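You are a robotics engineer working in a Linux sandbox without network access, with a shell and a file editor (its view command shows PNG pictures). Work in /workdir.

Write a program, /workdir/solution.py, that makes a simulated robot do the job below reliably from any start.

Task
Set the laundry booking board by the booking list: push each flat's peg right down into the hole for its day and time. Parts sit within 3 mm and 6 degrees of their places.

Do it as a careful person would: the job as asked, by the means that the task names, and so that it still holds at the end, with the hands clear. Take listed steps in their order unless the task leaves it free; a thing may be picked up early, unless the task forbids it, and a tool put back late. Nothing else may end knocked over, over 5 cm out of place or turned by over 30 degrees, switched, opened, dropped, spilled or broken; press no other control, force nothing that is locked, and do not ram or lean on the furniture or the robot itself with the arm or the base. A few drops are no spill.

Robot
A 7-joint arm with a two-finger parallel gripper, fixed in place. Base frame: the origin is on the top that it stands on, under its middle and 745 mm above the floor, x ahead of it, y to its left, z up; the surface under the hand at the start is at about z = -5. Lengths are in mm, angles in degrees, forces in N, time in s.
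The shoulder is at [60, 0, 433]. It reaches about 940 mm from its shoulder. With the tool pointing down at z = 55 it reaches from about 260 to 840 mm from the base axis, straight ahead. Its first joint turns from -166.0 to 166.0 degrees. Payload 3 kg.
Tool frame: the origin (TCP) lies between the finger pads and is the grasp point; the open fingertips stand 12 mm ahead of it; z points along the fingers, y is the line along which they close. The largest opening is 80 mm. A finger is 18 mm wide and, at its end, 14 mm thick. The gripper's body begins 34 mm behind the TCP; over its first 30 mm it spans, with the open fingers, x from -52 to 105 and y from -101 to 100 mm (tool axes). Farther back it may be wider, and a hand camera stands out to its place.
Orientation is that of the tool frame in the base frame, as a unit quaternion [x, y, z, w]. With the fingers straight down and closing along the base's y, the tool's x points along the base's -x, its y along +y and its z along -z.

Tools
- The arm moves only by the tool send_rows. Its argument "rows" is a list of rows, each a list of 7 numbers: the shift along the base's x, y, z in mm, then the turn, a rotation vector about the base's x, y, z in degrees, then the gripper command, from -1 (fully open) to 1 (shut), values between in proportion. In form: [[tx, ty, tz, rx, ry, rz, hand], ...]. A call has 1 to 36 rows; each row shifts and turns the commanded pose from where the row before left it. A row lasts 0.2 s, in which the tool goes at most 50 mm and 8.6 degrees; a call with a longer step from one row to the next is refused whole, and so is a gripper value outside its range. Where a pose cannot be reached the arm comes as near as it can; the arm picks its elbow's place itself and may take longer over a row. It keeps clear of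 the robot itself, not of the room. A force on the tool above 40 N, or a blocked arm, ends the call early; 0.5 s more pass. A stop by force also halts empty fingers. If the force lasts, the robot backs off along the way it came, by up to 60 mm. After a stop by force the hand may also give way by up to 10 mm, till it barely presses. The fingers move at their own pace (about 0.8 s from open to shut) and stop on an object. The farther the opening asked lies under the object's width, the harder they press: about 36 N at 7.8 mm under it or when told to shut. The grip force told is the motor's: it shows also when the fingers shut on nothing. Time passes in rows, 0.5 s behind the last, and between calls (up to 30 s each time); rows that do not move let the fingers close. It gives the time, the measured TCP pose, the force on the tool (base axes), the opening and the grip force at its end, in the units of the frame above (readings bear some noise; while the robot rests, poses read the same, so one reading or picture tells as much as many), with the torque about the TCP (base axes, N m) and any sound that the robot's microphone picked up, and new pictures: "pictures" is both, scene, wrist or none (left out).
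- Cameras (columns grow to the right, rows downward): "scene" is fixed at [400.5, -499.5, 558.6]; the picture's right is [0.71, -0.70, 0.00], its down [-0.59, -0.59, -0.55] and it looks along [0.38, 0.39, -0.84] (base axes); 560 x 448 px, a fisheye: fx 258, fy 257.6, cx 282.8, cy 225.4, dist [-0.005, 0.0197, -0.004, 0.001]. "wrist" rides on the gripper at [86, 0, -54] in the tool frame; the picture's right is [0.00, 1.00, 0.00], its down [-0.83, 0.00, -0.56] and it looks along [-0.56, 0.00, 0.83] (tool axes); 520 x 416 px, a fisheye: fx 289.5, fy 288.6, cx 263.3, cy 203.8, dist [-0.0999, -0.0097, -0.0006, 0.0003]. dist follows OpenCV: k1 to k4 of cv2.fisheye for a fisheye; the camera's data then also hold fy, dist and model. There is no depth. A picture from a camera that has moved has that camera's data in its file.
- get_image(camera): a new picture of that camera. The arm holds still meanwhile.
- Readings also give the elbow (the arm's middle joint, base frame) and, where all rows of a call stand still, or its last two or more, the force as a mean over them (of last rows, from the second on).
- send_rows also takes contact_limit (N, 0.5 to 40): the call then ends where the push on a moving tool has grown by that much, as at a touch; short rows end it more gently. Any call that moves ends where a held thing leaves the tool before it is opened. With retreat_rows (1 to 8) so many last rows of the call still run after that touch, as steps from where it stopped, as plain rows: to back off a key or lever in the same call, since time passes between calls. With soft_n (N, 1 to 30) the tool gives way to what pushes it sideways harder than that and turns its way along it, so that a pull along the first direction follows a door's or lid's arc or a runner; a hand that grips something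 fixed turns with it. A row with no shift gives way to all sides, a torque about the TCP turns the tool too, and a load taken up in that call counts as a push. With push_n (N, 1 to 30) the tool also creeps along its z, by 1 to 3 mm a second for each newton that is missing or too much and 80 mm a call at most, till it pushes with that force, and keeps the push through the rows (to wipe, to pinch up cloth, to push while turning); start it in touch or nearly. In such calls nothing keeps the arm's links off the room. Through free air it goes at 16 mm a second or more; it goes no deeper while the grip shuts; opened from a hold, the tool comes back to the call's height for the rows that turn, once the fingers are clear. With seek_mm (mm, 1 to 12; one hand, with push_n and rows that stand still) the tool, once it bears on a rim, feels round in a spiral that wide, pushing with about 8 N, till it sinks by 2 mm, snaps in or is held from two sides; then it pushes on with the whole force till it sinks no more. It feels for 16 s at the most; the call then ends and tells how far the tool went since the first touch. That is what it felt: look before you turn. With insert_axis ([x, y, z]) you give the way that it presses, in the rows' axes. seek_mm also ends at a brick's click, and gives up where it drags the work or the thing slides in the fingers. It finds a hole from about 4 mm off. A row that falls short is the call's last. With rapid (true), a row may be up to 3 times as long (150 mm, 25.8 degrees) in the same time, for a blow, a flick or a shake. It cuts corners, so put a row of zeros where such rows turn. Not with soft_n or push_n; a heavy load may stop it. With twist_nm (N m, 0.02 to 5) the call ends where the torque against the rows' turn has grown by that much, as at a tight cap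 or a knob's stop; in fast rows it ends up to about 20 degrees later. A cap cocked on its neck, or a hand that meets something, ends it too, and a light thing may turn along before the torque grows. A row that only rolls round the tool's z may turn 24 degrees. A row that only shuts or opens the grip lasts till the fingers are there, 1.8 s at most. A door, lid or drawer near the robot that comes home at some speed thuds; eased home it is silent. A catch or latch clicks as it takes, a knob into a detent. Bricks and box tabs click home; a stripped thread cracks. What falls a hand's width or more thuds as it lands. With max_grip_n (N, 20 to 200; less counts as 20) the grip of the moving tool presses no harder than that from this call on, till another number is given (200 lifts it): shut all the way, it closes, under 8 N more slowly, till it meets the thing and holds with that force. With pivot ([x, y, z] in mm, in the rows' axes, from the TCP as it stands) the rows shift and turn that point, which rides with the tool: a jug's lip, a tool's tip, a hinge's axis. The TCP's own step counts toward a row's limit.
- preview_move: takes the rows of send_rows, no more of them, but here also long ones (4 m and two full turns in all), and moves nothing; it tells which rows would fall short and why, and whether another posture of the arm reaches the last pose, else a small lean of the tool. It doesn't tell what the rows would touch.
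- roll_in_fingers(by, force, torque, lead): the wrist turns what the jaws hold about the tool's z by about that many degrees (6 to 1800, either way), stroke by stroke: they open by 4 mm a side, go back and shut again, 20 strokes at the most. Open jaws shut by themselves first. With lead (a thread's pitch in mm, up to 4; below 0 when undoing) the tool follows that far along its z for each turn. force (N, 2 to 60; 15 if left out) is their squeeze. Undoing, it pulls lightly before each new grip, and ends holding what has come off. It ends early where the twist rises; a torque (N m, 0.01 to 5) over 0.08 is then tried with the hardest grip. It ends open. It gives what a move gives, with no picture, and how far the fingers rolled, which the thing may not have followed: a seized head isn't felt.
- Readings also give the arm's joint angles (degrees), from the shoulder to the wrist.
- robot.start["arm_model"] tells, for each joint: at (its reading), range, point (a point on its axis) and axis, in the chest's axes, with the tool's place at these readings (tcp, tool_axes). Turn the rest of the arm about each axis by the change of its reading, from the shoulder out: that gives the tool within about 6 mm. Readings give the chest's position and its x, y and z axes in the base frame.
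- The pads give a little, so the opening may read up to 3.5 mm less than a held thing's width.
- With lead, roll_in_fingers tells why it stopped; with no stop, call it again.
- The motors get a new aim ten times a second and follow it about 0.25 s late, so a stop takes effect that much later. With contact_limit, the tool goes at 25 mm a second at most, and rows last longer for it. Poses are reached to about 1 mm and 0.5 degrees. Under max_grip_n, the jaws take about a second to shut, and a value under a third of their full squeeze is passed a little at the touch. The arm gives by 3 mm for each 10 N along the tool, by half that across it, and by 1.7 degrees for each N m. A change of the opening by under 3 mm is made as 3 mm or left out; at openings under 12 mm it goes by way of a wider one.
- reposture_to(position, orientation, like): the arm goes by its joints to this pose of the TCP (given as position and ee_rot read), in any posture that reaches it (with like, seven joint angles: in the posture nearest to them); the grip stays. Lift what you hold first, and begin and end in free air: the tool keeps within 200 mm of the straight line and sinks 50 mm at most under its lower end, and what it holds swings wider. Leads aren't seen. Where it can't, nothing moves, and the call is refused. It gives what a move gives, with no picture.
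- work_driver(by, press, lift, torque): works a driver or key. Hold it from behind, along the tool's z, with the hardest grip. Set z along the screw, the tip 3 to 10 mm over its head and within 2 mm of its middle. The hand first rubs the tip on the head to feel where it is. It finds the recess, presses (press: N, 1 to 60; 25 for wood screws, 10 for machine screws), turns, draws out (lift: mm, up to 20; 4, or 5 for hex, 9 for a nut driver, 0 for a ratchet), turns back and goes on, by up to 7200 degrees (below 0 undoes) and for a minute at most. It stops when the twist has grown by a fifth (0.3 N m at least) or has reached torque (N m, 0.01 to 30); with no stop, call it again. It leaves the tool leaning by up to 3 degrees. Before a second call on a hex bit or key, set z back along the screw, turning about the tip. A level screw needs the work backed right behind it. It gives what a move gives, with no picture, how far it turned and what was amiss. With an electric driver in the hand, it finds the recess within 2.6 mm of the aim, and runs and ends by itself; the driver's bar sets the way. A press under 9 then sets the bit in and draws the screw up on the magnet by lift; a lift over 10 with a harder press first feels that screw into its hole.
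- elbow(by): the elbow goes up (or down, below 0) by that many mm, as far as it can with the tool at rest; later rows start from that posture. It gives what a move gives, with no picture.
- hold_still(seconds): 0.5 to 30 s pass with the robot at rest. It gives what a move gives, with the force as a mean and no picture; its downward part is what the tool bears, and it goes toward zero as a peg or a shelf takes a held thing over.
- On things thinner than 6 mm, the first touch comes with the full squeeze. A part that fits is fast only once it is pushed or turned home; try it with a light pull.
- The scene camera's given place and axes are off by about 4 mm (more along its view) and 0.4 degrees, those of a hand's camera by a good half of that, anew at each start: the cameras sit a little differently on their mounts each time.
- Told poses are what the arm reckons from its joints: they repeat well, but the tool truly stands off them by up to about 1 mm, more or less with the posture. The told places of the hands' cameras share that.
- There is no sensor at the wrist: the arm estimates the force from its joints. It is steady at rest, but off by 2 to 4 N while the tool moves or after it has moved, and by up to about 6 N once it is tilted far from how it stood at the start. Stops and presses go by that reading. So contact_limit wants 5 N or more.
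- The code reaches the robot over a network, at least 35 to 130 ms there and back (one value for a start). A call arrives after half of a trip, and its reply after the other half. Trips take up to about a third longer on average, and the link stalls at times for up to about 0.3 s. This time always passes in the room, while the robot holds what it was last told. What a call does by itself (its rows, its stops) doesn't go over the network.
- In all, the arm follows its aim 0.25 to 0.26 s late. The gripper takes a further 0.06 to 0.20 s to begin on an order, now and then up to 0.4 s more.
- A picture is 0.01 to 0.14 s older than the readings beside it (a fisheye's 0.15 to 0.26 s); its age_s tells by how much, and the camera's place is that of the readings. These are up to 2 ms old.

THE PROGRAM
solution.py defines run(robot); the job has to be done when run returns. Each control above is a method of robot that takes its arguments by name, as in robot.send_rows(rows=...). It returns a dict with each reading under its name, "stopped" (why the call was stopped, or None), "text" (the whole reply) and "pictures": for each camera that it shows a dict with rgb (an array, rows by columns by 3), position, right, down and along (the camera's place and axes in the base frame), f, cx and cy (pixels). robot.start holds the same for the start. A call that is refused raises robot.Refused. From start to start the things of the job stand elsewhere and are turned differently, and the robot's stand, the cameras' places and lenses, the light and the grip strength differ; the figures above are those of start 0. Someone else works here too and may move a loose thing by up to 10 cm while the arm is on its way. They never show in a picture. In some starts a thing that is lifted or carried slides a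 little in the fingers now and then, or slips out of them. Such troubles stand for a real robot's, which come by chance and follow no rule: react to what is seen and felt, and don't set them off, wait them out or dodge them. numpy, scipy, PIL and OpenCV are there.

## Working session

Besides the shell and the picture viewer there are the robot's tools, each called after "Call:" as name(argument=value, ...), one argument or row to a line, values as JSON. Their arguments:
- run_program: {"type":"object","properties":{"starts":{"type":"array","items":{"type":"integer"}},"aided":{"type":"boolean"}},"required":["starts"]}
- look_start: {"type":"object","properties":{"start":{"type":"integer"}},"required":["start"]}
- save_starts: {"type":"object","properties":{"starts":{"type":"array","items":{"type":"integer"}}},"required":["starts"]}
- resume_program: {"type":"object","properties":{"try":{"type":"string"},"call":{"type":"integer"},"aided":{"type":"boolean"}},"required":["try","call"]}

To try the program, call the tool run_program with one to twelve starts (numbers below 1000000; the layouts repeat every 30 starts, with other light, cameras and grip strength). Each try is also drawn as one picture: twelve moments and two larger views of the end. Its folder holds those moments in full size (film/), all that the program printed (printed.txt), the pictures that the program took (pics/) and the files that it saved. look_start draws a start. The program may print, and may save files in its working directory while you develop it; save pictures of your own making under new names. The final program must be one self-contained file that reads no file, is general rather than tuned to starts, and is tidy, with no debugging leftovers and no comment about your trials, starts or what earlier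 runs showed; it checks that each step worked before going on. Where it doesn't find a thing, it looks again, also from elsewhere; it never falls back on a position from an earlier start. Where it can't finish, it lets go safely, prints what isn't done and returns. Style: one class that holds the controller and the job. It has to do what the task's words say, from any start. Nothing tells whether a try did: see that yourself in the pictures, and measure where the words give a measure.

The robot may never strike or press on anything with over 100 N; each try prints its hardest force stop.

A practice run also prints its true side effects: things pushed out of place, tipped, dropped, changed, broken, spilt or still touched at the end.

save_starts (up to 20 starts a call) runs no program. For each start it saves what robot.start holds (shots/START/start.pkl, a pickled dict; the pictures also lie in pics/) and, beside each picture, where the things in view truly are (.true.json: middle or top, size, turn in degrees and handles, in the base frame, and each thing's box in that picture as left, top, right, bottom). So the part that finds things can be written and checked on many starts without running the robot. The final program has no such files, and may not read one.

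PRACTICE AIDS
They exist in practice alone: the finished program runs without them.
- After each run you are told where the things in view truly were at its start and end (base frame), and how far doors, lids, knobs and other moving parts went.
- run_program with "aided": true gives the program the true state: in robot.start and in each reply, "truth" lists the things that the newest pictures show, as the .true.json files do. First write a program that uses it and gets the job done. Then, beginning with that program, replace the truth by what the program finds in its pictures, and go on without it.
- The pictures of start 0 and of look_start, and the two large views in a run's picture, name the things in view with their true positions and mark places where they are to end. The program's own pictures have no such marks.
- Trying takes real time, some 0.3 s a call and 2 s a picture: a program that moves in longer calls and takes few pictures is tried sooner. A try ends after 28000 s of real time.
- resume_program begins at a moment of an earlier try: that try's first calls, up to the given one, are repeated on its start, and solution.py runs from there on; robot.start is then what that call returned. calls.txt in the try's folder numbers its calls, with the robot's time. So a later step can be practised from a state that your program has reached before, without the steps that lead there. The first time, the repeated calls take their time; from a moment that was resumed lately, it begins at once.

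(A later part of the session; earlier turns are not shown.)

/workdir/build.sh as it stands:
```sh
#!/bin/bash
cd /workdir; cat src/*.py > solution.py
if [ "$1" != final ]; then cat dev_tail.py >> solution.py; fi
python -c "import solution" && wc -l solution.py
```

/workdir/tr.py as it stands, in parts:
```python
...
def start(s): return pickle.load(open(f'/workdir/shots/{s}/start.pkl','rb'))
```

```bash
cd /workdir && cat runs/044_start2258/printed.txt | head -40; wc -l runs/044_start2258/calls.txt; head -20 runs/044_start2258/calls.txt; ls runs/044_start2258; cat src/40_motion.py
```

```text
The board is set by the list.
276 runs/044_start2258/calls.txt
1 1.4 s send_rows
2 9.5 s reposture_to
3 10.7 s reposture_to
4 11.9 s reposture_to
5 12.0 s get_image
6 17.1 s reposture_to
7 18.5 s reposture_to
8 19.8 s reposture_to
9 21.1 s reposture_to
10 22.5 s reposture_to
11 23.8 s reposture_to
12 25.1 s reposture_to
13 26.4 s reposture_to
14 27.8 s reposture_to
15 27.8 s get_image
16 32.1 s reposture_to
17 33.4 s reposture_to
18 35.0 s reposture_to
19 36.3 s reposture_to
20 36.3 s get_image
calls.txt
film
film.png
pics
printed.txt
solution.py
    # ------------------------------------------------------------------------------------------ what is in the way

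    @property
    def boxes(self):
        board = [] if self.board is None else [(self.board, BOARD_SIZE)]
        return board + [(block, BLOCK_SIZE) for block in self.blocks]

    @property
    def solids(self):
        return [box_faces(*box) for box in self.boxes] + ([] if self.list is None else [list_faces(self.list)])

    def distances(self, points, ignore=()):
        """How far each point is from the table and from everything known on it."""
        gap = np.minimum(points[:, 2] - self.table_z - self.unknown, stand_distance(points))
        if self.list is not None:
            gap = np.minimum(gap, list_distance(points, self.list))
        low = np.flatnonzero(points[:, 2] < self.table_z + 150)
        for pose, size in self.boxes:
            gap[low] = np.minimum(gap[low], box_distance(points[low], pose, size))
        for flat, peg in self.pegs.items():
            if flat not in ignore:
                near = low[np.abs(points[low, :2] - peg.place[:2]).max(1) < 110]
                gap[near] = np.minimum(gap[near], peg_distance(points[near], peg))
        return gap

    def beyond_table(self, points):
        """How far points lie outside (above 0) or inside the part of the table that has been seen."""
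        if self.map is None:
            return np.zeros(len(points))
        x, y, _ = to_local(self.map, points).T
        step = MAP_X[1] - MAP_X[0]
        return self.off_table[np.clip((y - MAP_Y[0]) / step + 0.5, 0, len(MAP_Y) - 1).astype(int),
                              np.clip((x - MAP_X[0]) / step + 0.5, 0, len(MAP_X) - 1).astype(int)]

    def unseen_distance(self, points):
        """The distance to the space beyond the work table, where there may be things that were not looked at."""
        return np.maximum(points[:, 2] - self.table_z - 300, 130 - self.beyond_table(points))

    def ground(self, points):
        """The height over the table of what a peg would rest on at each point; below 0 where none can be."""
        points = points * [1, 1, 0] + self.table_z * UP
        height = sum(size[2] * (box_distance(points, pose, size) < 0) for pose, size in self.boxes)
        covered = np.minimum(list_distance(points, self.list), stand_distance(points + 88 * UP)) < 0
        return np.where(covered | (self.beyond_table(points) > 30), -1, height)

    def hand_gap(self, poses, opening, load=None, part=slice(None)):
        """The hand's least distance from anything at each pose and opening, a peg in its fingers included."""
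        poses, shut = np.reshape(poses, (-1, 4, 4)), hand_points(0)[part]
        shape = shut + np.reshape(opening, (-1, 1, 1)) * (hand_points(1)[part] - shut)
        if load is not None:
            shape = np.vstack([shape[0], peg_points(load)])
        points = (shape @ poses[:, :3, :3].transpose(0, 2, 1) + poses[:, None, :3, 3]).reshape(-1, 3)
        return np.minimum(self.distances(points), self.unseen_distance(points)).reshape(len(poses), -1).min(1)

    def arm_gap(self, joints):
        links = link_poses(joints)
        frames = links[:, ARM_BALLS[:, 0].astype(int)]
        centres = (frames[..., :3, :3] @ ARM_BALLS[:, 1:4, None])[..., 0] + frames[..., :3, 3]
        gap = self.distances(centres.reshape(-1, 3)).reshape(len(links), -1)
        wrist = centres[:, -WRIST_BALLS:]
        unseen = self.unseen_distance(wrist.reshape(-1, 3)).reshape(len(links), -1)
        upper_arm = unit(links[:, 2, :3, 3] - SHOULDER)[:, None]
        along = np.clip(((wrist - SHOULDER) * upper_arm).sum(-1, keepdims=True), 0, 316)
        own = np.linalg.norm(wrist - SHOULDER - along * upper_arm, axis=-1) - 62
        gap[:, -WRIST_BALLS:] = np.minimum.reduce([gap[:, -WRIST_BALLS:], unseen, own])
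        return (gap - ARM_BALLS[:, 4]).min(1)

    # ------------------------------------------------------------------------------------------ planning moves

    def best_posture(self, pose, descent=0.0):
        """The easiest posture at a pose from which the tool can go straight down that far: (cost, joints)."""
        options = postures_for(pose)
        if not len(options):
            return None
        room = np.minimum(options - JOINT_RANGE[:, 0], JOINT_RANGE[:, 1] - options).min(1)
        gap = self.arm_gap(options)
        elbow = link_poses(options)[:, 3, 2, 3]
        travel = np.abs(options - self.joints)
        twist = 0.10 * np.abs(options[:, 2]) + 0.03 * np.abs(options[:, 4])
        cost = (0.06 * travel.max(1) + 0.02 * travel.sum(1) + twist + 0.08 * (elbow.max() - elbow)
                + 0.6 * np.maximum(15 - room, 0) + 0.3 * np.maximum(35 - gap, 0))
        order = [i for i in np.argsort(cost) if gap[i] > ARM_MARGIN]
        for i in order[:24:3]:
            if self.can_descend(options[i], pose, descent):
                return cost[i], options[i]
        return None

    def can_descend(self, joints, pose, descent):
        steps = int(np.ceil(descent / 20))
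        for k in range(steps):
            after = nearest_posture(shifted(pose, -UP * descent * (k + 1) / steps), joints)
            if after is None or np.abs(after - joints).max() > 14:
                return False
            joints = after
        room = np.minimum(joints - JOINT_RANGE[:, 0], JOINT_RANGE[:, 1] - joints).min()
        return room > 2 and self.arm_gap(joints)[0] > ARM_MARGIN

    def ranked(self, options, most=40):
        """Of options with a cost, a pose and a descent, those that the arm reaches, with their joints, best first."""
        found = []
        for option in sorted(options, key=lambda o: o.cost):
            if len(found) >= most or (len(found) > 2 and option.cost > min(o.cost for o in found)):
                break
            posture = self.best_posture(option.pose, option.descent)
            if posture is not None:
                found.append(changed(option, cost=option.cost + posture[0], joints=posture[1]))
        return sorted(found, key=lambda o: o.cost)

    def posture_gap(self, joints):
        poses = link_poses(joints)[:, -1]
        return np.minimum(self.hand_gap(poses, self.opening, self.load), self.arm_gap(joints))

    def way_is_free(self, start, end, margins):
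        """Whether the joints can go straight between two postures; the margin may be smaller at the ends."""
        coarse = link_poses(np.linspace(start, end, 9))[:, -1, :3, 3]
        length = np.linalg.norm(np.diff(coarse, axis=0), axis=1).sum() + 2 * np.abs(end - start)[4:].max()
        count = int(length / 12) + 3
        run = np.linspace(0, length, count)
        needed = np.minimum(np.minimum(margins[0] + 0.1 * run, margins[1] + 0.1 * run[::-1]) - 1, WAY_MARGIN)
        joints = np.linspace(start, end, count)
        return all((self.posture_gap(joints[k::4]) >= needed[k::4]).all() for k in range(min(4, count)))

    def raised(self, joints, by):
        """A posture with the tool that much higher, drawn in toward the shoulder as far as it has to be."""
        pose = tool_pose(joints)
        inward = unit((SHOULDER - pose[:3, 3]) * [1, 1, 0])
        for pull in (0, 30, -40, 70, 130):
            after = nearest_posture(shifted(pose, by * UP + pull * inward), joints)
            if after is not None and np.abs(after - joints).max() < 25 + 0.25 * by:
                return after
        return None

    def route(self, goal):
        """Postures that lead to the goal clear of everything and as low as may be, or None."""
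        start = self.joints
        lifts = (0, 35, 90, 180, 300)
        ups = [[joints if by == 0 else self.raised(joints, by) for by in lifts] for joints in (start, goal)]
        gaps, checked = {}, {}

        def gap(joints):
            if joints.tobytes() not in gaps:
                gaps[joints.tobytes()] = self.posture_gap(joints)[0]
            return gaps[joints.tobytes()]

        def free(a, b):
            key = a.tobytes() + b.tobytes()
            if key not in checked:
                ends = [min(gap(j), WAY_MARGIN) if j is start or j is goal else WAY_MARGIN for j in (a, b)]
                checked[key] = a is b or self.way_is_free(a, b, ends)
            return checked[key]

        def detours(a, b, count):
            """Postures about half way: first on the tool's straight line, then drawn at random."""
            middle = (a + b) / 2
            line = (tool_pose(a)[:3, 3] + tool_pose(b)[:3, 3]) / 2
            outward = unit((line - SHOULDER) * [1, 1, 0])
            for by in (0 * UP, 40 * UP, 100 * outward, 120 * UP):
                yield nearest_posture(make_pose(line + by, tool_pose(middle)[:3, :3]), middle)
            for _ in range(count):
                yield np.clip(middle + self.random.normal(0, 22, 7) - [0, 20, 0, 0, 0, 0, 0],
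                              JOINT_RANGE[:, 0] + 5, JOINT_RANGE[:, 1] - 5)

        pairs = sorted(itertools.product(range(len(lifts)), repeat=2), key=lambda p: (max(p), sum(p)))
        for count in (0, 12):
            for i, k in pairs:
                a, b = ups[0][i], ups[1][k]
                if a is None or b is None or not free(start, a) or not free(b, goal):
                    continue
                ends = ([a] if i else []), ([b] if k else []) + [goal]
                if free(a, b):
                    return ends[0] + ends[1]
                for via in detours(a, b, count) if i == k or count else ():
                    if via is not None and gap(via) > WAY_MARGIN and free(a, via) and free(via, b):
                        return ends[0] + [via] + ends[1]
        return None

    # ------------------------------------------------------------------------------------------ moving

    @property
    def pose(self):
        return make_pose(self.state["position"], Rotation.from_quat(self.state["ee_rot"]).as_matrix())

    @property
    def joints(self):
        return np.array(self.state["joint angles"], float)

    @property
    def opening(self):
        return float(self.state["width"])

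    def swing_to(self, goal):
        """Goes straight by the joints, in legs too short for the arm to take a way of its own."""
        start = self.joints
        for joints in np.linspace(start, goal, int(np.abs(goal - start).max() / JOINT_LEG) + 2)[1:]:
            pose = tool_pose(joints)
            try:
                self.state = self.robot.reposture_to(position=pose[:3, 3].tolist(), like=joints.tolist(),
                                                     orientation=Rotation.from_matrix(pose[:3, :3]).as_quat().tolist())
            except self.robot.Refused:
                return False
            if self.hindered() or np.linalg.norm(self.pose[:3, 3] - pose[:3, 3]) > 6:
                return False
        return True

    def hindered(self):
        """Whether the last move was stopped, or brought a link against something, which may have shifted it."""
        leant = "leant on" in self.state["text"]
        self.in_doubt |= leant
        return leant or bool(self.state["stopped"])

    def go_to_best(self, options):
        """Goes to the first of the ranked options to which there is a way, and returns it."""
        for option in options[:5]:
            load = self.load
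            way = self.route(option.joints)
            if way is not None and all(self.swing_to(joints) for joints in way):
                return option
            if load is not None and not self.holds_something():
                break
        return None

    def glide(self, legs, **options):
        """Takes the tool along straight legs, each a pose and a speed. Returns whether it got there unhindered."""
        rows, start = [], self.pose
        for pose, speed in legs:
            shift = pose[:3, 3] - start[:3, 3]
            turn = Rotation.from_matrix(pose[:3, :3] @ start[:3, :3].T).as_rotvec(degrees=True)
            count = int(max(np.ceil(np.linalg.norm(shift) / (0.2 * speed)), np.ceil(np.linalg.norm(turn) / 5), 1))
            rows += [[float(v) for v in (*shift / count, *turn / count, self.fingers)]] * count
            start = pose
        for first in range(0, len(rows), 36):
            self.state = self.robot.send_rows(rows=rows[first:first + 36], **options)
            if self.hindered():
                return False
        return np.linalg.norm(self.pose[:3, 3] - start[:3, 3]) < 3

    def rise(self, by=HOVER):
        return self.glide([(shifted(self.pose, min(by, 12) * UP), 30), (shifted(self.pose, by * UP), 110)])

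    def set_opening(self, opening):
        self.fingers = float(np.clip(1 - opening / 40.0, -1, 1))
        self.state = self.robot.send_rows(rows=[[0, 0, 0, 0, 0, 0, self.fingers]])

    def holds_something(self):
        return self.state["grip_force"] > 5 and self.opening > 9

    def look_at(self, target, distance, tilt=CAMERA_DOWN_TILT, yaw=None, weight=0.25):
        """Pictures a point from about that far, as near to the tilt and the yaw asked as the arm gets."""
        options = []
        for turn, swing, extra in itertools.product(range(0, 360, 20), (0, -15, 15, -30, 30, 45), (0, 70, 160)):
            axes = tool_axes(turn + (yaw or 0), tilt + swing)
            pose = make_pose(target - axes @ (CAMERA_AT + (distance + extra) * CAMERA_RAY), axes)
            cost = 0.5 * abs(swing) + 0.2 * extra + (0 if yaw is None else weight * abs(wrapped(turn)))
            options.append(SimpleNamespace(pose=pose, cost=cost, descent=0.0))
        gaps = self.hand_gap([o.pose for o in options], self.opening, self.load)
        if self.go_to_best(self.ranked([o for o, gap in zip(options, gaps) if gap > 2 * WAY_MARGIN])) is None:
            return None
        return self.picture()
```

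```bash
cd /workdir && cat src/00_head.py src/30_class.py
```

```text
"""Sets the laundry booking board by the booking list.

The hand camera finds the board, the list, the peg blocks and the pegs, and the list is read by
matching its words with the board's headings. A peg that lies or stands on its head is turned
upright over free table, a quarter turn at a time; an upright one is pushed into its hole.
Lengths are in mm, angles in degrees, forces in N. A pose is a 4 x 4 matrix in the base frame.
"""
import itertools
from types import SimpleNamespace

import cv2
import numpy as np
from scipy.optimize import least_squares, linear_sum_assignment
from scipy.spatial.transform import Rotation

UP = np.array([0.0, 0.0, 1.0])

# The arm: modified Denavit-Hartenberg rows (a, d, alpha), the last one leading to the tool.
LINKS = [(0, 333, 0), (0, 0, -90), (0, 316, 90), (82.5, 0, 90), (-82.5, 384, -90), (0, 0, 90), (88, 0, 90), (0, 207, 0)]
ARM_FOOT = np.array([60.0, 0.0, 100.0])
SHOULDER = np.array([60.0, 0.0, 433.0])
JOINT_SIGN = np.array([1, 1, 1, -1, 1, -1, 1.0])
JOINT_ZERO = np.array([0, 0, 0, 0, 0, 180, 45.0])
JOINT_RANGE = np.array([[-164, 164], [-99, 99], [-164, 164], [6, 174], [-164, 164], [-33, 179], [-209, 119.0]])
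# Balls that wrap the links: link, centre in the link's frame, radius. The wrist's come last.
ARM_BALLS = np.array([
    (2, 0, 0, -100, 62), (2, 80, 60, 0, 58), (2, 80, 10, 0, 58), (3, 0, 0, 60, 58), (3, -80, 95, 0, 62),
    (4, 0, 0, -220, 60), (4, 0, 50, -180, 50), (4, 0, 80, -140, 36), (4, 0, 85, -100, 36), (4, 0, 90, -55, 38),
    (4, 0, 75, 0, 58), (5, 0, 0, 0, 58), (5, 85, 30, 0, 58), (5, 85, -10, 0, 56), (6, 0, 0, 75, 50),
    (6, 42, 42, 85, 36)], float)
WRIST_BALLS = 6
CAMERA_AT = np.array([86.0, 0.0, -54.0])
CAMERA_RAY = np.array([-0.42, 0.0, 0.9075])  # the middle of the part of the picture that the hand leaves free
CAMERA_DOWN_TILT = 25.0                      # the tool's tilt at which that ray points straight down
STRETCH_TILT = 42.0                          # the tool's tilt at which the arm reaches farthest over the table
ARM_MARGIN, WAY_MARGIN = 8.0, 12.0           # the room kept by the links, and by the hand on its way

# The things. Board and block frames lie on the table under their middles; y runs up the board's print.
BOARD_SIZE = np.array([390.0, 220.0, 32.0])
BLOCK_SIZE, BLOCK_COUNT = np.array([120.0, 186.0, 30.0]), 2
DAYS = ("MON", "TUE", "WED", "THU", "FRI", "SAT", "SUN")
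TIMES = ("7-12", "12-17", "17-22")
HOLE_X = -108.0 + 46.0 * np.arange(len(DAYS))
HOLE_Y = 32.0 - 54.0 * np.arange(len(TIMES))
HOLES = np.array([[x, y, BOARD_SIZE[2]] for x in HOLE_X for y in HOLE_Y])
LIST_SIZE = np.array([420.0, 193.0, 265.0])
LIST_LEAN = 30.0
LIST_FOOT = -100.0
DISCS = np.array([[x, 231.0 - 48 * row, 0] for x in (-172.3, 28.9) for row in range(5)])  # on the list's face, by flat
DISC_RADIUS = 20.5
# A peg's place is the middle of its head; its axis points from the stem to the head.
HEAD_RADIUS, HEAD_HALF = 13.0, 10.0
STEM_RADIUS, STEM_LENGTH = 8.0, 22.0
# Colours beside the grey table's: hue, its drift with the light, saturation and log lightness with their spreads.
# The heads of the flats' pegs come first, in the order of the list.
COLOURS = {
    "red": (33, 1, 1.1, 0.25, -0.3, 0.55), "yellow": (77, 8, 0.85, 0.15, 0.0, 0.42),
    "blue": (-104, -4, 0.8, 0.24, -0.4, 0.55), "green": (144, 5, 0.72, 0.18, -0.3, 0.6),
    "white": (78, 10, 0.07, 0.05, 0.5, 0.35), "orange": (52, 9, 0.97, 0.21, 0.0, 0.43),
    "black": (55, 7, 0.12, 0.16, -1.6, 0.6), "pink": (19, -10, 0.4, 0.1, 0.1, 0.4),
    "purple": (-55, -10, 0.55, 0.18, -0.5, 0.55), "brown": (50, 7, 0.72, 0.14, -0.7, 0.6),
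    "brass": (68, 10, 0.9, 0.14, -0.45, 0.52), "table": (0, 0, 0.0, 0.025, -0.1, 0.42),
    "dark wood": (62, 8, 0.52, 0.09, 0.15, 0.35), "pale wood": (71, 10, 0.29, 0.07, 0.25, 0.35)}
FLATS = tuple(COLOURS)[:10]
TINTS = np.float32([[1, -1, 0], [1, 1, -2]] / np.sqrt([[2], [6]]))   # the changes of colour toward hues 0 and 90
BRASS, TABLE, WOOD, ANY_HEAD, VIVID, STROKES, BURNT = range(10, 17)  # the maps that follow the flats' in a view
PALE = (FLATS.index("white"), FLATS.index("pink"), ANY_HEAD)         # heads that strong light can burn out
DARK_DIGITS = ("yellow", "white", "orange", "pink")
# How far a fit may shift a peg along x, y, z and turn it about them.
STANDING, LYING, LOOSE, IN_HOLE = (5, 5, 0, 0, 0, 0), (5, 5, 0, 0, 0, 15), (5, 5, 4, 12, 12, 12), (0.4, 0.4, 0, 0, 0, 0)
GRASPED, CARRIED, SLIPPED = (1, 1, 0.2, 0, 0, 0), (0.2, 1, 1, 0, 0, 0), (3, 1, 3, 0, 6, 0)  # in the tool's frame

JOINT_LEG = 24.0                              # the most that a joint turns in one call
HOVER = 55.0                                  # how far above a grasp or a release the hand stops to look
MOST_FAILURES = 12                            # for one peg, before it is given up
TOUCH, PUSH = 8.0, 10.0                       # the force that ends a descent, and the one that seats a peg
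MAP_X, MAP_Y = np.arange(-840, 840, 6.0), np.arange(-720, 660, 6.0)  # the map of the table, about the board
SURVEY = [(-380, 120), (-380, -100), (-230, 0), (0, -230), (230, 0), (380, -100), (380, 120)]
FAR_SURVEY = [(400, 290), (480, -280), (200, -340), (-200, -340), (-480, -280), (-400, 290)]


class BookingJob:
    """The robot's controller, what it knows of the table, and the job."""

    def __init__(self, robot):
        self.robot, self.state = robot, robot.start
        self.random = np.random.default_rng(0)
        self.fingers = -1.0               # the gripper's last command
        self.load = None                  # the peg in the fingers, in the tool's frame
        self.grasp = None                 # how and where it was taken
        self.in_doubt = True              # whether something on the table is not where it was thought to be
        self.grey = None                  # the table's colour in the hand camera
        self.table_z = -2.5               # rough until the board has been measured
        self.unknown = LIST_SIZE[2] + 10  # the height up to which things may stand that are not known yet
        self.mount = np.linalg.inv(self.pose) @ camera_pose(self.state["pictures"]["wrist"])  # the camera on the tool
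        self.board = self.list = self.map = self.off_table = None
        self.blocks, self.pegs, self.holes, self.views = [], {}, {}, []
        self.surveys = 0
        self.failures = dict.fromkeys(FLATS, 0)
```

```bash
cd /workdir && python3 - <<'E'
L=[l.split() for l in open('runs/044_start2258/calls.txt')]
p=0
out=[]
for l in L:
    t=float(l[1]); out.append(f"{l[0]}:{l[3][:3]}+{t-p:.1f}@{t:.0f}"); p=t
print(' '.join(out))
E
ls runs/044_start2258/pics | head -150 | tr '\n' ' '
```

```text
1:sen+1.4@1 2:rep+8.1@10 3:rep+1.2@11 4:rep+1.2@12 5:get+0.1@12 6:rep+5.1@17 7:rep+1.4@18 8:rep+1.3@20 9:rep+1.3@21 10:rep+1.4@22 11:rep+1.3@24 12:rep+1.3@25 13:rep+1.3@26 14:rep+1.4@28 15:get+0.0@28 16:rep+4.3@32 17:rep+1.3@33 18:rep+1.6@35 19:rep+1.3@36 20:get+0.0@36 21:rep+1.5@38 22:rep+1.3@39 23:rep+1.3@40 24:rep+1.3@42 25:rep+1.3@43 26:rep+1.3@44 27:rep+1.3@46 28:rep+1.3@47 29:get+0.0@47 30:rep+1.6@48 31:rep+1.4@50 32:rep+1.4@51 33:get+0.1@51 34:rep+1.4@53 35:rep+1.2@54 36:rep+1.2@55 37:rep+1.2@56 38:get+0.1@56 39:rep+3.2@60 40:rep+2.1@62 41:get+0.0@62 42:rep+1.6@63 43:rep+2.0@65 44:get+0.0@65 45:rep+1.6@67 46:rep+1.2@68 47:get+0.0@68 48:rep+1.6@70 49:rep+1.2@71 50:get+0.1@71 51:rep+1.7@73 52:rep+2.0@75 53:rep+1.3@76 54:get+0.1@76 55:rep+1.5@78 56:get+0.1@78 57:rep+1.6@79 58:rep+1.3@81 59:get+0.0@81 60:rep+2.5@83 61:rep+1.7@85 62:get+0.1@85 63:rep+31.3@116 64:rep+1.3@118 65:rep+1.2@119 66:sen+1.2@120 67:get+0.0@120 68:sen+1.0@121 69:sen+2.9@124 70:sen+1.2@125 71:sen+1.4@126 72:get+0.0@126 73:rep+3.0@130 74:rep+1.5@131 75:get+0.0@131 76:sen+2.1@133 77:sen+4.3@137 78:sen+1.0@138 79:sen+1.4@140 80:get+0.0@140 81:rep+4.0@144 82:sen+0.9@145 83:get+0.1@145 84:sen+1.0@146 85:sen+3.0@149 86:sen+1.1@150 87:sen+1.6@152 88:get+0.0@152 89:rep+2.0@154 90:rep+2.2@156 91:get+0.0@156 92:sen+2.0@158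 93:sen+4.5@162 94:sen+1.0@163 95:sen+1.3@164 96:get+0.1@165 97:rep+4.0@169 98:sen+1.0@170 99:get+0.1@170 100:sen+1.0@171 101:sen+3.0@174 102:sen+1.3@175 103:sen+1.4@176 104:get+0.0@176 105:rep+2.1@178 106:rep+2.0@180 107:get+0.0@180 108:sen+2.3@183 109:sen+4.5@187 110:sen+1.0@188 111:sen+1.4@190 112:get+0.1@190 113:rep+4.2@194 114:rep+1.2@195 115:sen+1.0@196 116:get+0.1@196 117:sen+0.9@197 118:sen+3.3@200 119:sen+1.2@202 120:sen+1.4@203 121:get+0.0@203 122:rep+1.8@205 123:rep+1.2@206 124:rep+1.5@208 125:get+0.1@208 126:sen+1.4@209 127:sen+4.5@214 128:sen+1.1@215 129:sen+1.4@216 130:get+0.1@216 131:rep+3.8@220 132:rep+1.4@221 133:sen+1.0@222 134:get+0.1@222 135:sen+0.9@223 136:sen+3.0@226 137:sen+1.1@228 138:sen+1.4@229 139:get+0.1@229 140:rep+1.5@230 141:rep+1.2@232 142:get+0.1@232 143:sen+1.4@233 144:sen+4.5@238 145:sen+1.0@239 146:sen+1.6@240 147:get+0.0@240 148:rep+4.6@245 149:rep+1.3@246 150:rep+2.0@248 151:sen+1.7@250 152:get+0.1@250 153:sen+1.1@251 154:sen+3.0@254 155:sen+1.0@255 156:sen+1.5@257 157:get+0.1@257 158:rep+1.9@259 159:rep+1.4@260 160:rep+1.3@261 161:rep+1.2@262 162:rep+1.2@264 163:get+0.1@264 164:sen+1.4@265 165:sen+4.3@270 166:sen+2.2@272 167:sen+2.0@274 168:sen+1.4@275 169:get+0.0@275 170:rep+4.3@279 171:rep+1.3@281 172:rep+1.3@282 173:rep+1.3@283 174:sen+0.8@284 175:get+0.0@284 176:sen+1.1@285 177:sen+2.9@288 178:sen+1.0@289 179:sen+1.4@290 180:get+0.0@290 181:rep+2.1@293 182:rep+1.1@294 183:rep+1.2@295 184:get+0.0@295 185:sen+1.5@296 186:sen+4.2@301 187:sen+1.0@302 188:sen+1.3@303 189:get+0.1@303 190:rep+3.5@306 191:rep+2.1@309 192:sen+1.8@310 193:get+0.0@310 194:sen+1.0@311 195:sen+3.0@314 196:sen+1.1@316 197:sen+1.4@317 198:get+0.1@317 199:rep+1.9@319 200:get+0.1@319 201:sen+1.3@320 202:sen+4.4@325 203:sen+1.0@326 204:sen+1.4@327 205:get+0.0@327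 206:rep+3.3@330 207:rep+1.1@332 208:sen+1.0@332 209:get+0.1@333 210:sen+1.0@334 211:sen+3.0@337 212:sen+1.1@338 213:sen+1.4@339 214:get+0.0@339 215:rep+1.8@341 216:get+0.1@341 217:sen+1.3@342 218:sen+4.3@347 219:sen+1.0@348 220:sen+1.4@349 221:get+0.0@349 222:rep+4.1@353 223:rep+1.5@355 224:rep+1.4@356 225:sen+1.7@358 226:get+0.0@358 227:sen+1.1@359 228:sen+2.9@362 229:sen+1.0@363 230:sen+1.7@364 231:get+0.1@364 232:rep+2.1@367 233:rep+1.4@368 234:rep+2.2@370 235:get+0.0@370 236:sen+2.3@372 237:sen+4.1@377 238:sen+1.0@378 239:sen+1.5@379 240:get+0.0@379 241:rep+2.8@382 242:rep+1.2@383 243:rep+1.3@384 244:rep+2.2@387 245:get+0.1@387 246:rep+1.7@388 247:rep+1.3@390 248:get+0.1@390 249:rep+1.6@391 250:rep+1.2@393 251:get+0.1@393 252:rep+1.7@394 253:rep+1.5@396 254:get+0.1@396 255:rep+2.4@398 256:rep+1.3@400 257:get+0.0@400 258:rep+2.4@402 259:rep+1.3@403 260:rep+1.2@405 261:get+0.1@405 262:rep+1.7@406 263:rep+1.4@408 264:get+0.1@408 265:rep+1.7@410 266:rep+1.5@411 267:get+0.1@411 268:rep+2.2@413 269:rep+1.4@415 270:rep+1.3@416 271:rep+1.3@417 272:rep+1.3@419 273:rep+1.3@420 274:rep+1.3@421 275:get+0.1@421 276:sen+30.9@452
000_scene.json 000_scene.png 000_wrist.json 000_wrist.png 006_wrist.json 006_wrist.png 019_wrist.json 019_wrist.png 025_wrist.json 025_wrist.png 036_wrist.json 036_wrist.png 041_wrist.json 041_wrist.png 047_wrist.json 047_wrist.png 051_wrist.json 051_wrist.png 054_wrist.json 054_wrist.png 058_wrist.json 058_wrist.png 061_wrist.json 061_wrist.png 066_wrist.json 066_wrist.png 068_wrist.json 068_wrist.png 072_wrist.json 072_wrist.png 076_wrist.json 076_wrist.png 082_wrist.json 082_wrist.png 088_wrist.json 088_wrist.png 092_wrist.json 092_wrist.png 098_wrist.json 098_wrist.png 101_wrist.json 101_wrist.png 107_wrist.json 107_wrist.png 111_wrist.json 111_wrist.png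 117_wrist.json 117_wrist.png 120_wrist.json 120_wrist.png 126_wrist.json 126_wrist.png 129_wrist.json 129_wrist.png 135_wrist.json 135_wrist.png 139_wrist.json 139_wrist.png 145_wrist.json 145_wrist.png 149_wrist.json 149_wrist.png 155_wrist.json 155_wrist.png 160_wrist.json 160_wrist.png 165_wrist.json 165_wrist.png 169_wrist.json 169_wrist.png 174_wrist.json 174_wrist.png 180_wrist.json 180_wrist.png 185_wrist.json 185_wrist.png 192_wrist.json 192_wrist.png 199_wrist.json 199_wrist.png 205_wrist.json 205_wrist.png 211_wrist.json 211_wrist.png 215_wrist.json 215_wrist.png 220_wrist.json 220_wrist.png 225_wrist.json 225_wrist.png 230_wrist.json 230_wrist.png 232_wrist.json 232_wrist.png 238_wrist.json 238_wrist.png 242_wrist.json 242_wrist.png 247_wrist.json 247_wrist.png 249_wrist.json 249_wrist.png 255_wrist.json 255_wrist.png 260_wrist.json 260_wrist.png 266_wrist.json 266_wrist.png 270_wrist.json 270_wrist.png 275_wrist.json 275_wrist.png 281_wrist.json 281_wrist.png 284_wrist.json 284_wrist.png 287_wrist.json 287_wrist.png 290_wrist.json 290_wrist.png 293_wrist.json 293_wrist.png 298_wrist.json 298_wrist.png 301_wrist.json 301_wrist.png 304_wrist.json 304_wrist.png 312_wrist.json 312_wrist.png 
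```

View /workdir/runs/044_start2258/film.png

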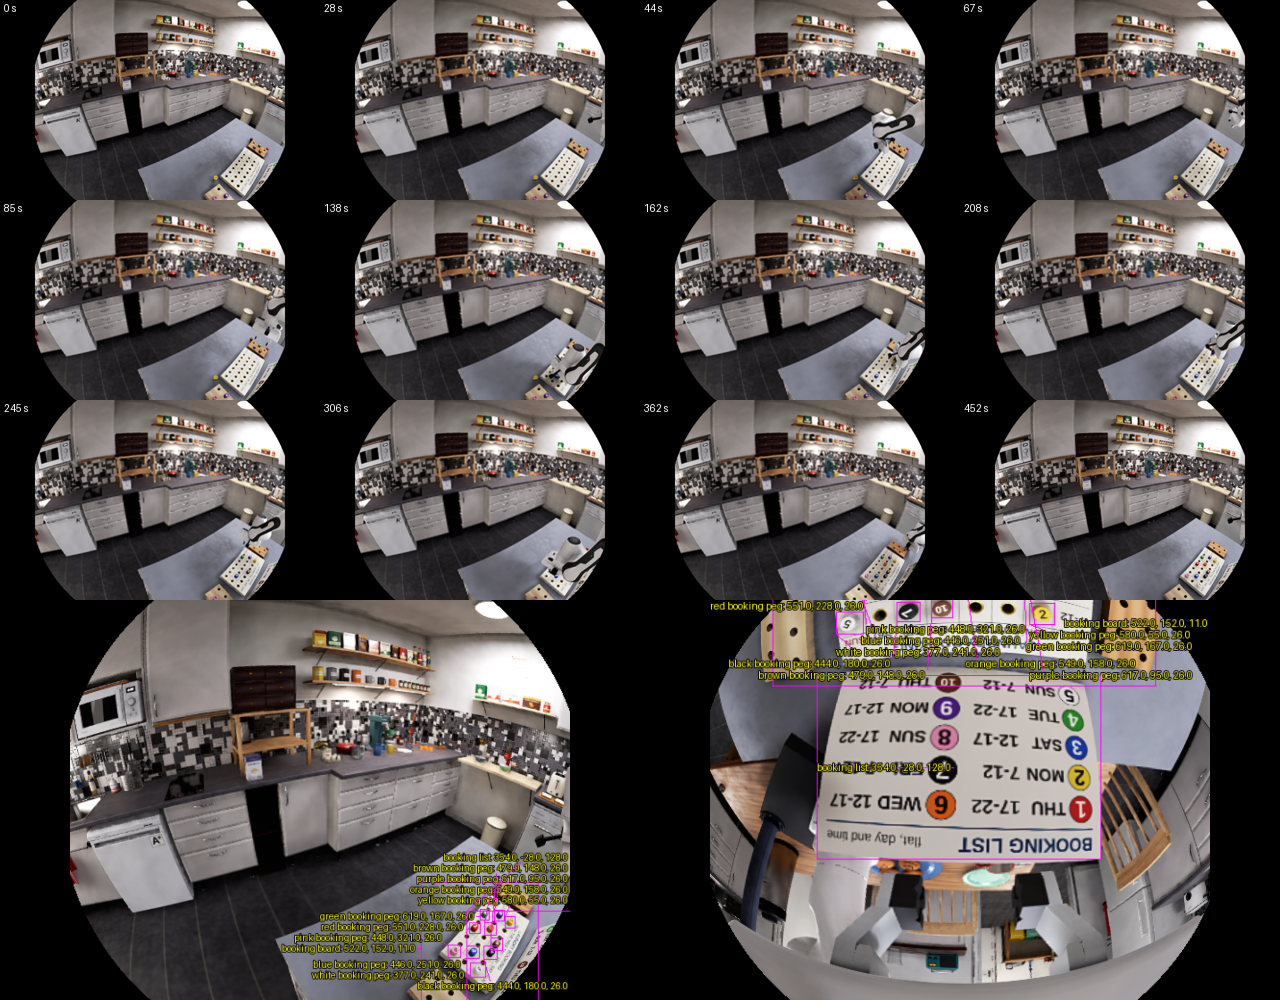

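```bash
cd /workdir && cat > solution.py <<'E'
def run(robot):
    print(robot.start["text"])
E
```

```text
(no output)
```

Call:
resume_program(
  try="044_start2258",
  call=165,
)

```text
start 2258: the program ran to its end; ended at 270 s after 0 calls; force stops 0; side effects: booking board is still touched; booking black is still touched; picture: runs/047_start2258/film.png
truly, at the start (base frame, mm): booking board middle [522.0, 152.0, 11.0], turned 138.0 degrees; red booking peg middle [727.0, -155.0, 16.0], turned -18.0 degrees; yellow booking peg middle [430.0, 401.0, 16.0], turned 11.0 degrees; blue booking peg middle [736.0, 4.0, 24.0], turned 135.0 degrees; green booking peg middle [758.0, -65.0, 24.0], turned 135.0 degrees; white booking peg middle [236.0, 361.0, 24.0], turned 132.0 degrees; orange booking peg middle [255.0, 291.0, 24.0], turned 132.0 degrees; black booking peg middle [852.0, -7.0, 16.0], turned 94.0 degrees; pink booking peg middle [286.0, 404.0, 24.0], turned 132.0 degrees; purple booking peg middle [303.0, 335.0, 24.0], turned 132.0 degrees; brown booking peg middle [689.0, -43.0, 24.0], turned 135.0 degrees; booking list middle [354.0, -28.0, 128.0], turned 134.0 degrees; brown peg block middle [735.0, -42.0, 10.0], turned 135.0 degrees
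truly, at the end (base frame, mm): booking board middle [522.0, 152.0, 11.0], turned 138.0 degrees; red booking peg middle [727.0, -155.0, 16.0], turned -18.0 degrees; yellow booking peg middle [580.0, 55.0, 26.0], turned -26.0 degrees; blue booking peg middle [446.0, 251.0, 26.0], turned 172.0 degrees; green booking peg middle [619.0, 167.0, 26.0], turned -170.0 degrees; white booking peg middle [235.0, 360.0, 24.0], turned 132.0 degrees; orange booking peg middle [255.0, 292.0, 24.0], turned 133.0 degrees; black booking peg middle [444.0, 180.0, 28.0], turned 94.0 degrees; pink booking peg middle [285.0, 404.0, 24.0], turned 131.0 degrees; purple booking peg middle [617.0, 95.0, 26.0], turned 85.0 degrees; brown booking peg middle [479.0, 148.0, 26.0], turned 152.0 degrees; booking list middle [354.0, -28.0, 128.0], turned 134.0 degrees; beige peg block middle [281.0, 358.0, 10.0], turned 132.0 degrees; brown peg block middle [735.0, -42.0, 10.0], turned 135.0 degrees
time_s: 269.5
position: [447.5, 179.0, 41.6]
ee_rot: [0.003, 0.994, 0.0, 0.105]
ft_force: [1.4, -0.2, 1.0]
torque: [0.05, 0.06, 0.05]
width: 25.3
grip_force: 33.1
joint angles: [30.3, 41.2, 2.5, 145.2, 26.3, -18.5, 6.6]
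elbow: [292.0, 139.0, 615.8]
joints allow a turn about the tool's z of: [160.0, -310.0]
chest position: [-0.0, 0.0, 433.0]
chest axes: [[1.0, 0.0, 0.0], [0.0, 1.0, 0.0], [0.0, 0.0, 1.0]]
stopped in row 19: the force on the tool changed by as much as was asked; the commanded pose now lies on the row's line, as far along as the tool got
```

Call:
resume_program(
  try="044_start2258",
  call=166,
)

```text
start 2258: the program ran to its end; ended at 272 s after 0 calls; force stops 0; side effects: booking board is still touched; booking black is still touched; picture: runs/048_start2258/film.png
truly, at the start (base frame, mm): booking board middle [522.0, 152.0, 11.0], turned 138.0 degrees; red booking peg middle [727.0, -155.0, 16.0], turned -18.0 degrees; yellow booking peg middle [430.0, 401.0, 16.0], turned 11.0 degrees; blue booking peg middle [736.0, 4.0, 24.0], turned 135.0 degrees; green booking peg middle [758.0, -65.0, 24.0], turned 135.0 degrees; white booking peg middle [236.0, 361.0, 24.0], turned 132.0 degrees; orange booking peg middle [255.0, 291.0, 24.0], turned 132.0 degrees; black booking peg middle [852.0, -7.0, 16.0], turned 94.0 degrees; pink booking peg middle [286.0, 404.0, 24.0], turned 132.0 degrees; purple booking peg middle [303.0, 335.0, 24.0], turned 132.0 degrees; brown booking peg middle [689.0, -43.0, 24.0], turned 135.0 degrees; booking list middle [354.0, -28.0, 128.0], turned 134.0 degrees; brown peg block middle [735.0, -42.0, 10.0], turned 135.0 degrees
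truly, at the end (base frame, mm): booking board middle [522.0, 152.0, 11.0], turned 138.0 degrees; red booking peg middle [727.0, -155.0, 16.0], turned -18.0 degrees; yellow booking peg middle [580.0, 55.0, 26.0], turned -26.0 degrees; blue booking peg middle [446.0, 251.0, 26.0], turned 172.0 degrees; green booking peg middle [619.0, 167.0, 26.0], turned -170.0 degrees; white booking peg middle [235.0, 360.0, 24.0], turned 132.0 degrees; orange booking peg middle [255.0, 292.0, 24.0], turned 133.0 degrees; black booking peg middle [444.0, 180.0, 28.0], turned 94.0 degrees; pink booking peg middle [285.0, 404.0, 24.0], turned 131.0 degrees; purple booking peg middle [617.0, 95.0, 26.0], turned 85.0 degrees; brown booking peg middle [479.0, 148.0, 26.0], turned 152.0 degrees; booking list middle [354.0, -28.0, 128.0], turned 134.0 degrees; beige peg block middle [281.0, 358.0, 10.0], turned 132.0 degrees; brown peg block middle [735.0, -42.0, 10.0], turned 135.0 degrees
time_s: 271.7
position: [447.6, 179.1, 41.6]
ee_rot: [0.003, 0.994, 0.0, 0.105]
ft_force: [-0.9, -3.8, 10.0]
mean force: [-0.71, -3.68, 9.21]
torque: [0.03, 0.12, 0.07]
width: 25.3
grip_force: 32.3
joint angles: [30.5, 41.3, 2.4, 145.1, 26.4, -18.4, 6.6]
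elbow: [291.1, 140.0, 615.9]
joints allow a turn about the tool's z of: [160.0, -310.0]
chest position: [-0.0, 0.0, 433.0]
chest axes: [[1.0, 0.0, 0.0001], [0.0, 1.0, 0.0], [-0.0001, 0.0, 1.0]]
```

```bash
cd /workdir && ./build.sh final && cmp solution.py final_043.py && echo restored
```

```text
1823 solution.py
restored
```

```bash
cd /workdir && cat > solution.py <<'E'
def run(robot):
    print(robot.start["text"])
E
```

```text
(no output)
```

Call:
resume_program(
  try="044_start2258",
  call=167,
)

```text
start 2258: the program ran to its end; ended at 274 s after 0 calls; force stops 0; side effects: booking board is still touched; picture: runs/049_start2258/film.png
truly, at the start (base frame, mm): booking board middle [522.0, 152.0, 11.0], turned 138.0 degrees; red booking peg middle [727.0, -155.0, 16.0], turned -18.0 degrees; yellow booking peg middle [430.0, 401.0, 16.0], turned 11.0 degrees; blue booking peg middle [736.0, 4.0, 24.0], turned 135.0 degrees; green booking peg middle [758.0, -65.0, 24.0], turned 135.0 degrees; white booking peg middle [236.0, 361.0, 24.0], turned 132.0 degrees; orange booking peg middle [255.0, 291.0, 24.0], turned 132.0 degrees; black booking peg middle [852.0, -7.0, 16.0], turned 94.0 degrees; pink booking peg middle [286.0, 404.0, 24.0], turned 132.0 degrees; purple booking peg middle [303.0, 335.0, 24.0], turned 132.0 degrees; brown booking peg middle [689.0, -43.0, 24.0], turned 135.0 degrees; booking list middle [354.0, -28.0, 128.0], turned 134.0 degrees; brown peg block middle [735.0, -42.0, 10.0], turned 135.0 degrees
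truly, at the end (base frame, mm): booking board middle [522.0, 152.0, 11.0], turned 138.0 degrees; red booking peg middle [727.0, -155.0, 16.0], turned -18.0 degrees; yellow booking peg middle [580.0, 55.0, 26.0], turned -26.0 degrees; blue booking peg middle [446.0, 251.0, 26.0], turned 172.0 degrees; green booking peg middle [619.0, 167.0, 26.0], turned -170.0 degrees; white booking peg middle [235.0, 360.0, 24.0], turned 132.0 degrees; orange booking peg middle [255.0, 292.0, 24.0], turned 133.0 degrees; black booking peg middle [444.0, 180.0, 26.0], turned 94.0 degrees; pink booking peg middle [285.0, 404.0, 24.0], turned 131.0 degrees; purple booking peg middle [617.0, 95.0, 26.0], turned 85.0 degrees; brown booking peg middle [479.0, 148.0, 26.0], turned 152.0 degrees; booking list middle [354.0, -28.0, 128.0], turned 134.0 degrees; beige peg block middle [281.0, 358.0, 10.0], turned 132.0 degrees; brown peg block middle [735.0, -42.0, 10.0], turned 135.0 degrees
time_s: 273.7
position: [447.5, 179.0, 41.6]
ee_rot: [0.003, 0.994, 0.0, 0.105]
ft_force: [0.7, -0.6, 2.8]
mean force: [0.79, -0.67, 2.51]
torque: [0.15, 0.14, 0.15]
width: 35.3
grip_force: 0.2
joint angles: [30.3, 41.2, 2.5, 145.2, 26.2, -18.5, 6.6]
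elbow: [292.1, 139.0, 615.9]
joints allow a turn about the tool's z of: [160.0, -310.0]
chest position: [-0.0, 0.0, 433.0]
chest axes: [[1.0, 0.0, 0.0], [0.0, 1.0, 0.0], [0.0, 0.0, 1.0]]
```

```bash
cd /workdir && ./build.sh final && cmp solution.py final_043.py && echo restored; cat src/28_grasps.py; grep -n "def check_load" -A48 src/50_see.py
```

```text
1823 solution.py
restored
# ---------------------------------------------------------------------------------------------- grasps

def is_square(load):
    """Whether a held peg lies flat against the pads."""
    return abs(load.axis[1]) < 0.05


def hang_of(load):
    """The tool's tilt at which a held peg is upright."""
    return np.degrees(np.arctan2(load.axis[0], -load.axis[2])) if abs(load.axis[1]) < 0.98 else -90.0


def rest_pose(load, yaw, lean):
    """The tool's pose that sets a held peg on the origin, leaning that far from the upright."""
    axes = tool_axes(yaw, hang_of(load) + lean)
    lowest = (peg_points(load, 36) @ axes[2]).min()
    return make_pose(-lowest * UP - axes @ load.place * [1, 1, 0], axes)


def ways_down(load, opening):
    """How a held peg can be set on flat ground, best first; each further grasp that it will need costs 100."""
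    leans = [(side * (90 + off), 200 + abs(off)) for side in (1, -1) for off in (0, 5, 10, -5, -10)]
    ways, hand = [], hand_points(opening)
    for lean, cost in leans + ([(0, 100), (180, 300)] if is_square(load) else []):
        pose = rest_pose(load, 0, lean)
        gap = (hand @ pose[2, :3]).min() + pose[2, 3]
        if gap > 1.5:
            ways.append(SimpleNamespace(lean=lean, cost=cost + 30 / gap))
    return sorted(ways, key=lambda way: way.cost)


def fits_hole(load):
    return is_square(load) and abs(hang_of(load)) < 22 and -4 < load.place[2] < 14


def work_left(load, width):
    """The cost of going on with a peg that is held so; None if it could be neither pushed in nor set down."""
    if fits_hole(load):
        return 0.6 * abs(hang_of(load))
    return next((way.cost for way in ways_down(load, width + 12)), None)


def grip_pose(peg, yaw, tilt, along, off):
    """The tool's pose that far along a peg's axis from the middle of its head, and drawn back off the axis."""
    axes = tool_axes(yaw, tilt)
    back = axes[:, 2] @ peg.axis * peg.axis - axes[:, 2]
    return make_pose(peg.place + along * peg.axis + off * unit(back) * (np.linalg.norm(back) > 0.05), axes)


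def square_grasps(peg):
    """The grasps with the pads flat on a peg's head or stem; their cost tells how much is left to do after them.

    Each kind is a width with the tool's yaws, its tilts, its places along the peg and its distances off the axis.
    """
    head, stem, all_round = 2 * HEAD_RADIUS, 2 * STEM_RADIUS, np.arange(0, 360, 7.5)
    if peg.axis[2] > 0.97:
        kinds = [(head, all_round, (0, 12, -12, 20, -20, 28, -32, 36, 50), (5, 9, 12.5, 15), (0,)),
                 (head, all_round, (STRETCH_TILT,), (7,), (5, 8, 10))]
    elif peg.axis[2] < -0.97:
        kinds = [(stem, all_round, (0, 15, -15, 30, -27, -36, 45), (-27, -32), (0,)),
                 (stem, all_round, (56, 62), (-28,), (4, 6)), (head, all_round, (-34, 52), (-9,), (3,)),
                 (stem, all_round, (STRETCH_TILT,), (-29,), (5, 8, 10))]
    else:
        sides = bearing(peg.axis) + np.array([0, 180])
        kinds = [(head, sides, (0, 12, -12, 25, -25, -32, -36, 38, 47, 51, 55), (0, 4, -4), (0, 4, 6, 8)),
                 (stem, sides, (0, 12, -12, 25), (-23, -28), (4, 7)),
                 (stem, sides[:1], (STRETCH_TILT,), (-28, -33, -37), (5,)),
                 (head, sides[1:], (STRETCH_TILT,), (9, 14), (5,))]
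    grasps = []
    for width, yaws, *choices in kinds:
        for tilt, along, off in itertools.product(*choices):
            for k, yaw in enumerate(yaws):
                grip = grip_pose(peg, yaw, tilt, along, off)
                load = carried(np.linalg.inv(grip), peg)
                if k == 0 or len(yaws) == 2:
                    left = work_left(load, width)
                if left is not None and peg_distance(finger_points(width + 5), load).min() > 1.5:
                    cost = left + 0.15 * (off ** 2 + (along - (2 if width == head else -23)) ** 2)
                    grasps.append(SimpleNamespace(grip=grip, load=load, width=width, cost=cost))
    return grasps


def skew_grasps(peg):
    """Grasps of a lying peg by its ends or its rims, which serve to lift it out of a tight place."""
    heights = np.linspace(-HEAD_HALF - STEM_LENGTH, HEAD_HALF, 43)
    radii = np.where(heights >= -HEAD_HALF, HEAD_RADIUS, STEM_RADIUS)[:, None]
    side, grasps = np.cross(UP, peg.axis), []
    middle = peg.place + heights[:, None] * peg.axis
    contour = np.vstack([middle + radii * side, middle - radii * side]
                        + [middle[k] + np.linspace(-1, 1, 15)[:, None] * radii[k] * side for k in (0, -1)])
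    ways = [*itertools.product(np.arange(0, 360, 7.5), (0, 14, -14, 25, STRETCH_TILT), (0, -4, -8, -11, -15)),
            *itertools.product(np.arange(-37.5, 38, 7.5), (STRETCH_TILT,), (-22, -28, -33, -37)),
            *itertools.product(np.arange(150, 211, 7.5), (STRETCH_TILT,), (5, 10))]
    for turn, tilt, along in ways:
        grip = grip_pose(peg, bearing(peg.axis) + turn, tilt, along, 0)
        grip[2, 3] += 6
        x, y, z = to_local(grip, contour).T
        between_pads = (np.abs(x) < 8) & (z < 12)
        x, y = x[between_pads], y[between_pads]
        width, one, other = np.ptp(y), x[y > y.max() - 1.5], x[y < y.min() + 1.5]
        slant = max(one.min() - other.max(), other.min() - one.max(), 0) / width
        if turn % 180 and slant < 0.35:
            grip = shifted(grip, grip[:3, 1] * (y.max() + y.min()) / 2)
            off_pads = max(abs(one.mean()), abs(other.mean()))
            cost = 235 + 60 * slant + 0.2 * abs(tilt) + 1.5 * off_pads + 0.6 * abs(along + 5)
            grasps.append(SimpleNamespace(grip=grip, load=carried(np.linalg.inv(grip), peg), width=width, cost=cost))
    return grasps


213:    def check_load(self, flat, freedom):
214-        """Measures how the peg sits in the fingers. Returns the picture with it blanked out.
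215-
216-        Returns None if it is gone, or was put back for not being upright as it was thought to be.
217-        """
218-        if not self.holds_something():
219-            self.set_opening(0)
220-        if not self.holds_something():
221-            self.load, self.in_doubt = None, True
222-            return None
223-        view, load, number = self.picture(), self.load, FLATS.index(flat)
224-        own = changed(view, pose=self.mount, mask=np.ones_like(view.mask))
225-        best = fit_peg([own], load, number, [], freedom, (2.5, 1.5, 1, 1))
226-        end_on = abs(unit(load.place - self.mount[:3, 3]) @ load.axis) > 0.9
227-        if is_square(load) and not end_on and (best.quality < 0.5 or abs(best.place[0] - load.place[0]) > 2.5):
228-            best.evidence += 4 if best.quality < 0.5 else -4
229-            for turns in ((0, -18, 18), range(40, 321, 20)):
230-                for turn, dx, dz in itertools.product(turns, (0, -5, 5), (0, -5, 5)):
231-                    guess = make_peg(load.place + [dx, 0, dz], nudge([0, 0, 0, 0, turn, 0])[:3, :3] @ load.axis)
232-                    peg = fit_peg([own], guess, number, [], SLIPPED, (4, 3, 2, 1.2, 1, 1))
233-                    best = peg if peg.quality > 0.55 and peg.evidence > best.evidence + 1 else best
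234-                if best.quality > 0.4:
235-                    break
236-        if best.quality > 0.4 and is_square(load):
237-            self.load = best
238-        elif best.quality < 0.3 and fits_hole(load):
239-            self.leave_safely()
240-            return None
241-        hull = cv2.convexHull(np.int32(pixels(own, peg_points(self.load))))
242-        view.mask = cv2.erode(cv2.fillConvexPoly(view.mask, hull, 0), np.ones((5, 5), np.uint8))
243-        return view
244-
```

```bash
cd /workdir && cat > solution.py <<'E'
def run(robot):
    print(robot.start["text"][-300:])
E
```

```text
(no output)
```

Call:
resume_program(
  try="044_start2258",
  call=276,
)

```text
start 2258: the program ran to its end; ended at 452 s after 0 calls; force stops 0; side effects: none; picture: runs/050_start2258/film.png
truly, at the start (base frame, mm): booking board middle [522.0, 152.0, 11.0], turned 138.0 degrees; red booking peg middle [727.0, -155.0, 16.0], turned -18.0 degrees; yellow booking peg middle [430.0, 401.0, 16.0], turned 11.0 degrees; blue booking peg middle [736.0, 4.0, 24.0], turned 135.0 degrees; green booking peg middle [758.0, -65.0, 24.0], turned 135.0 degrees; white booking peg middle [236.0, 361.0, 24.0], turned 132.0 degrees; orange booking peg middle [255.0, 291.0, 24.0], turned 132.0 degrees; black booking peg middle [852.0, -7.0, 16.0], turned 94.0 degrees; pink booking peg middle [286.0, 404.0, 24.0], turned 132.0 degrees; purple booking peg middle [303.0, 335.0, 24.0], turned 132.0 degrees; brown booking peg middle [689.0, -43.0, 24.0], turned 135.0 degrees; booking list middle [354.0, -28.0, 128.0], turned 134.0 degrees; brown peg block middle [735.0, -42.0, 10.0], turned 135.0 degrees
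truly, at the end (base frame, mm): booking board middle [522.0, 152.0, 11.0], turned 138.0 degrees; red booking peg middle [551.0, 228.0, 26.0], turned 19.0 degrees; yellow booking peg middle [580.0, 55.0, 26.0], turned -26.0 degrees; blue booking peg middle [446.0, 251.0, 26.0], turned 172.0 degrees; green booking peg middle [619.0, 167.0, 26.0], turned -170.0 degrees; white booking peg middle [377.0, 241.0, 26.0], turned 102.0 degrees; orange booking peg middle [549.0, 158.0, 26.0], turned 62.0 degrees; black booking peg middle [444.0, 180.0, 26.0], turned 94.0 degrees; pink booking peg middle [448.0, 321.0, 26.0], turned 91.0 degrees; purple booking peg middle [617.0, 95.0, 26.0], turned 85.0 degrees; brown booking peg middle [479.0, 148.0, 26.0], turned 152.0 degrees; booking list middle [354.0, -28.0, 128.0], turned 134.0 degrees
que: [0.11, 0.01, 0.14]
width: 35.3
grip_force: 0.0
joint angles: [74.3, -19.2, -54.7, 133.9, -22.5, 73.4, -195.0]
elbow: [109.0, -75.0, 746.8]
joints allow a turn about the tool's z of: [320.0, -40.0]
chest position: [-0.0, 0.0, 433.0]
chest axes: [[1.0, 0.0, 0.0], [0.0, 1.0, 0.0], [0.0, 0.0, 1.0]]
```

```bash
cd /workdir && ./build.sh final && cmp solution.py final_043.py && echo restored
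```

```text
1823 solution.py
restored
```

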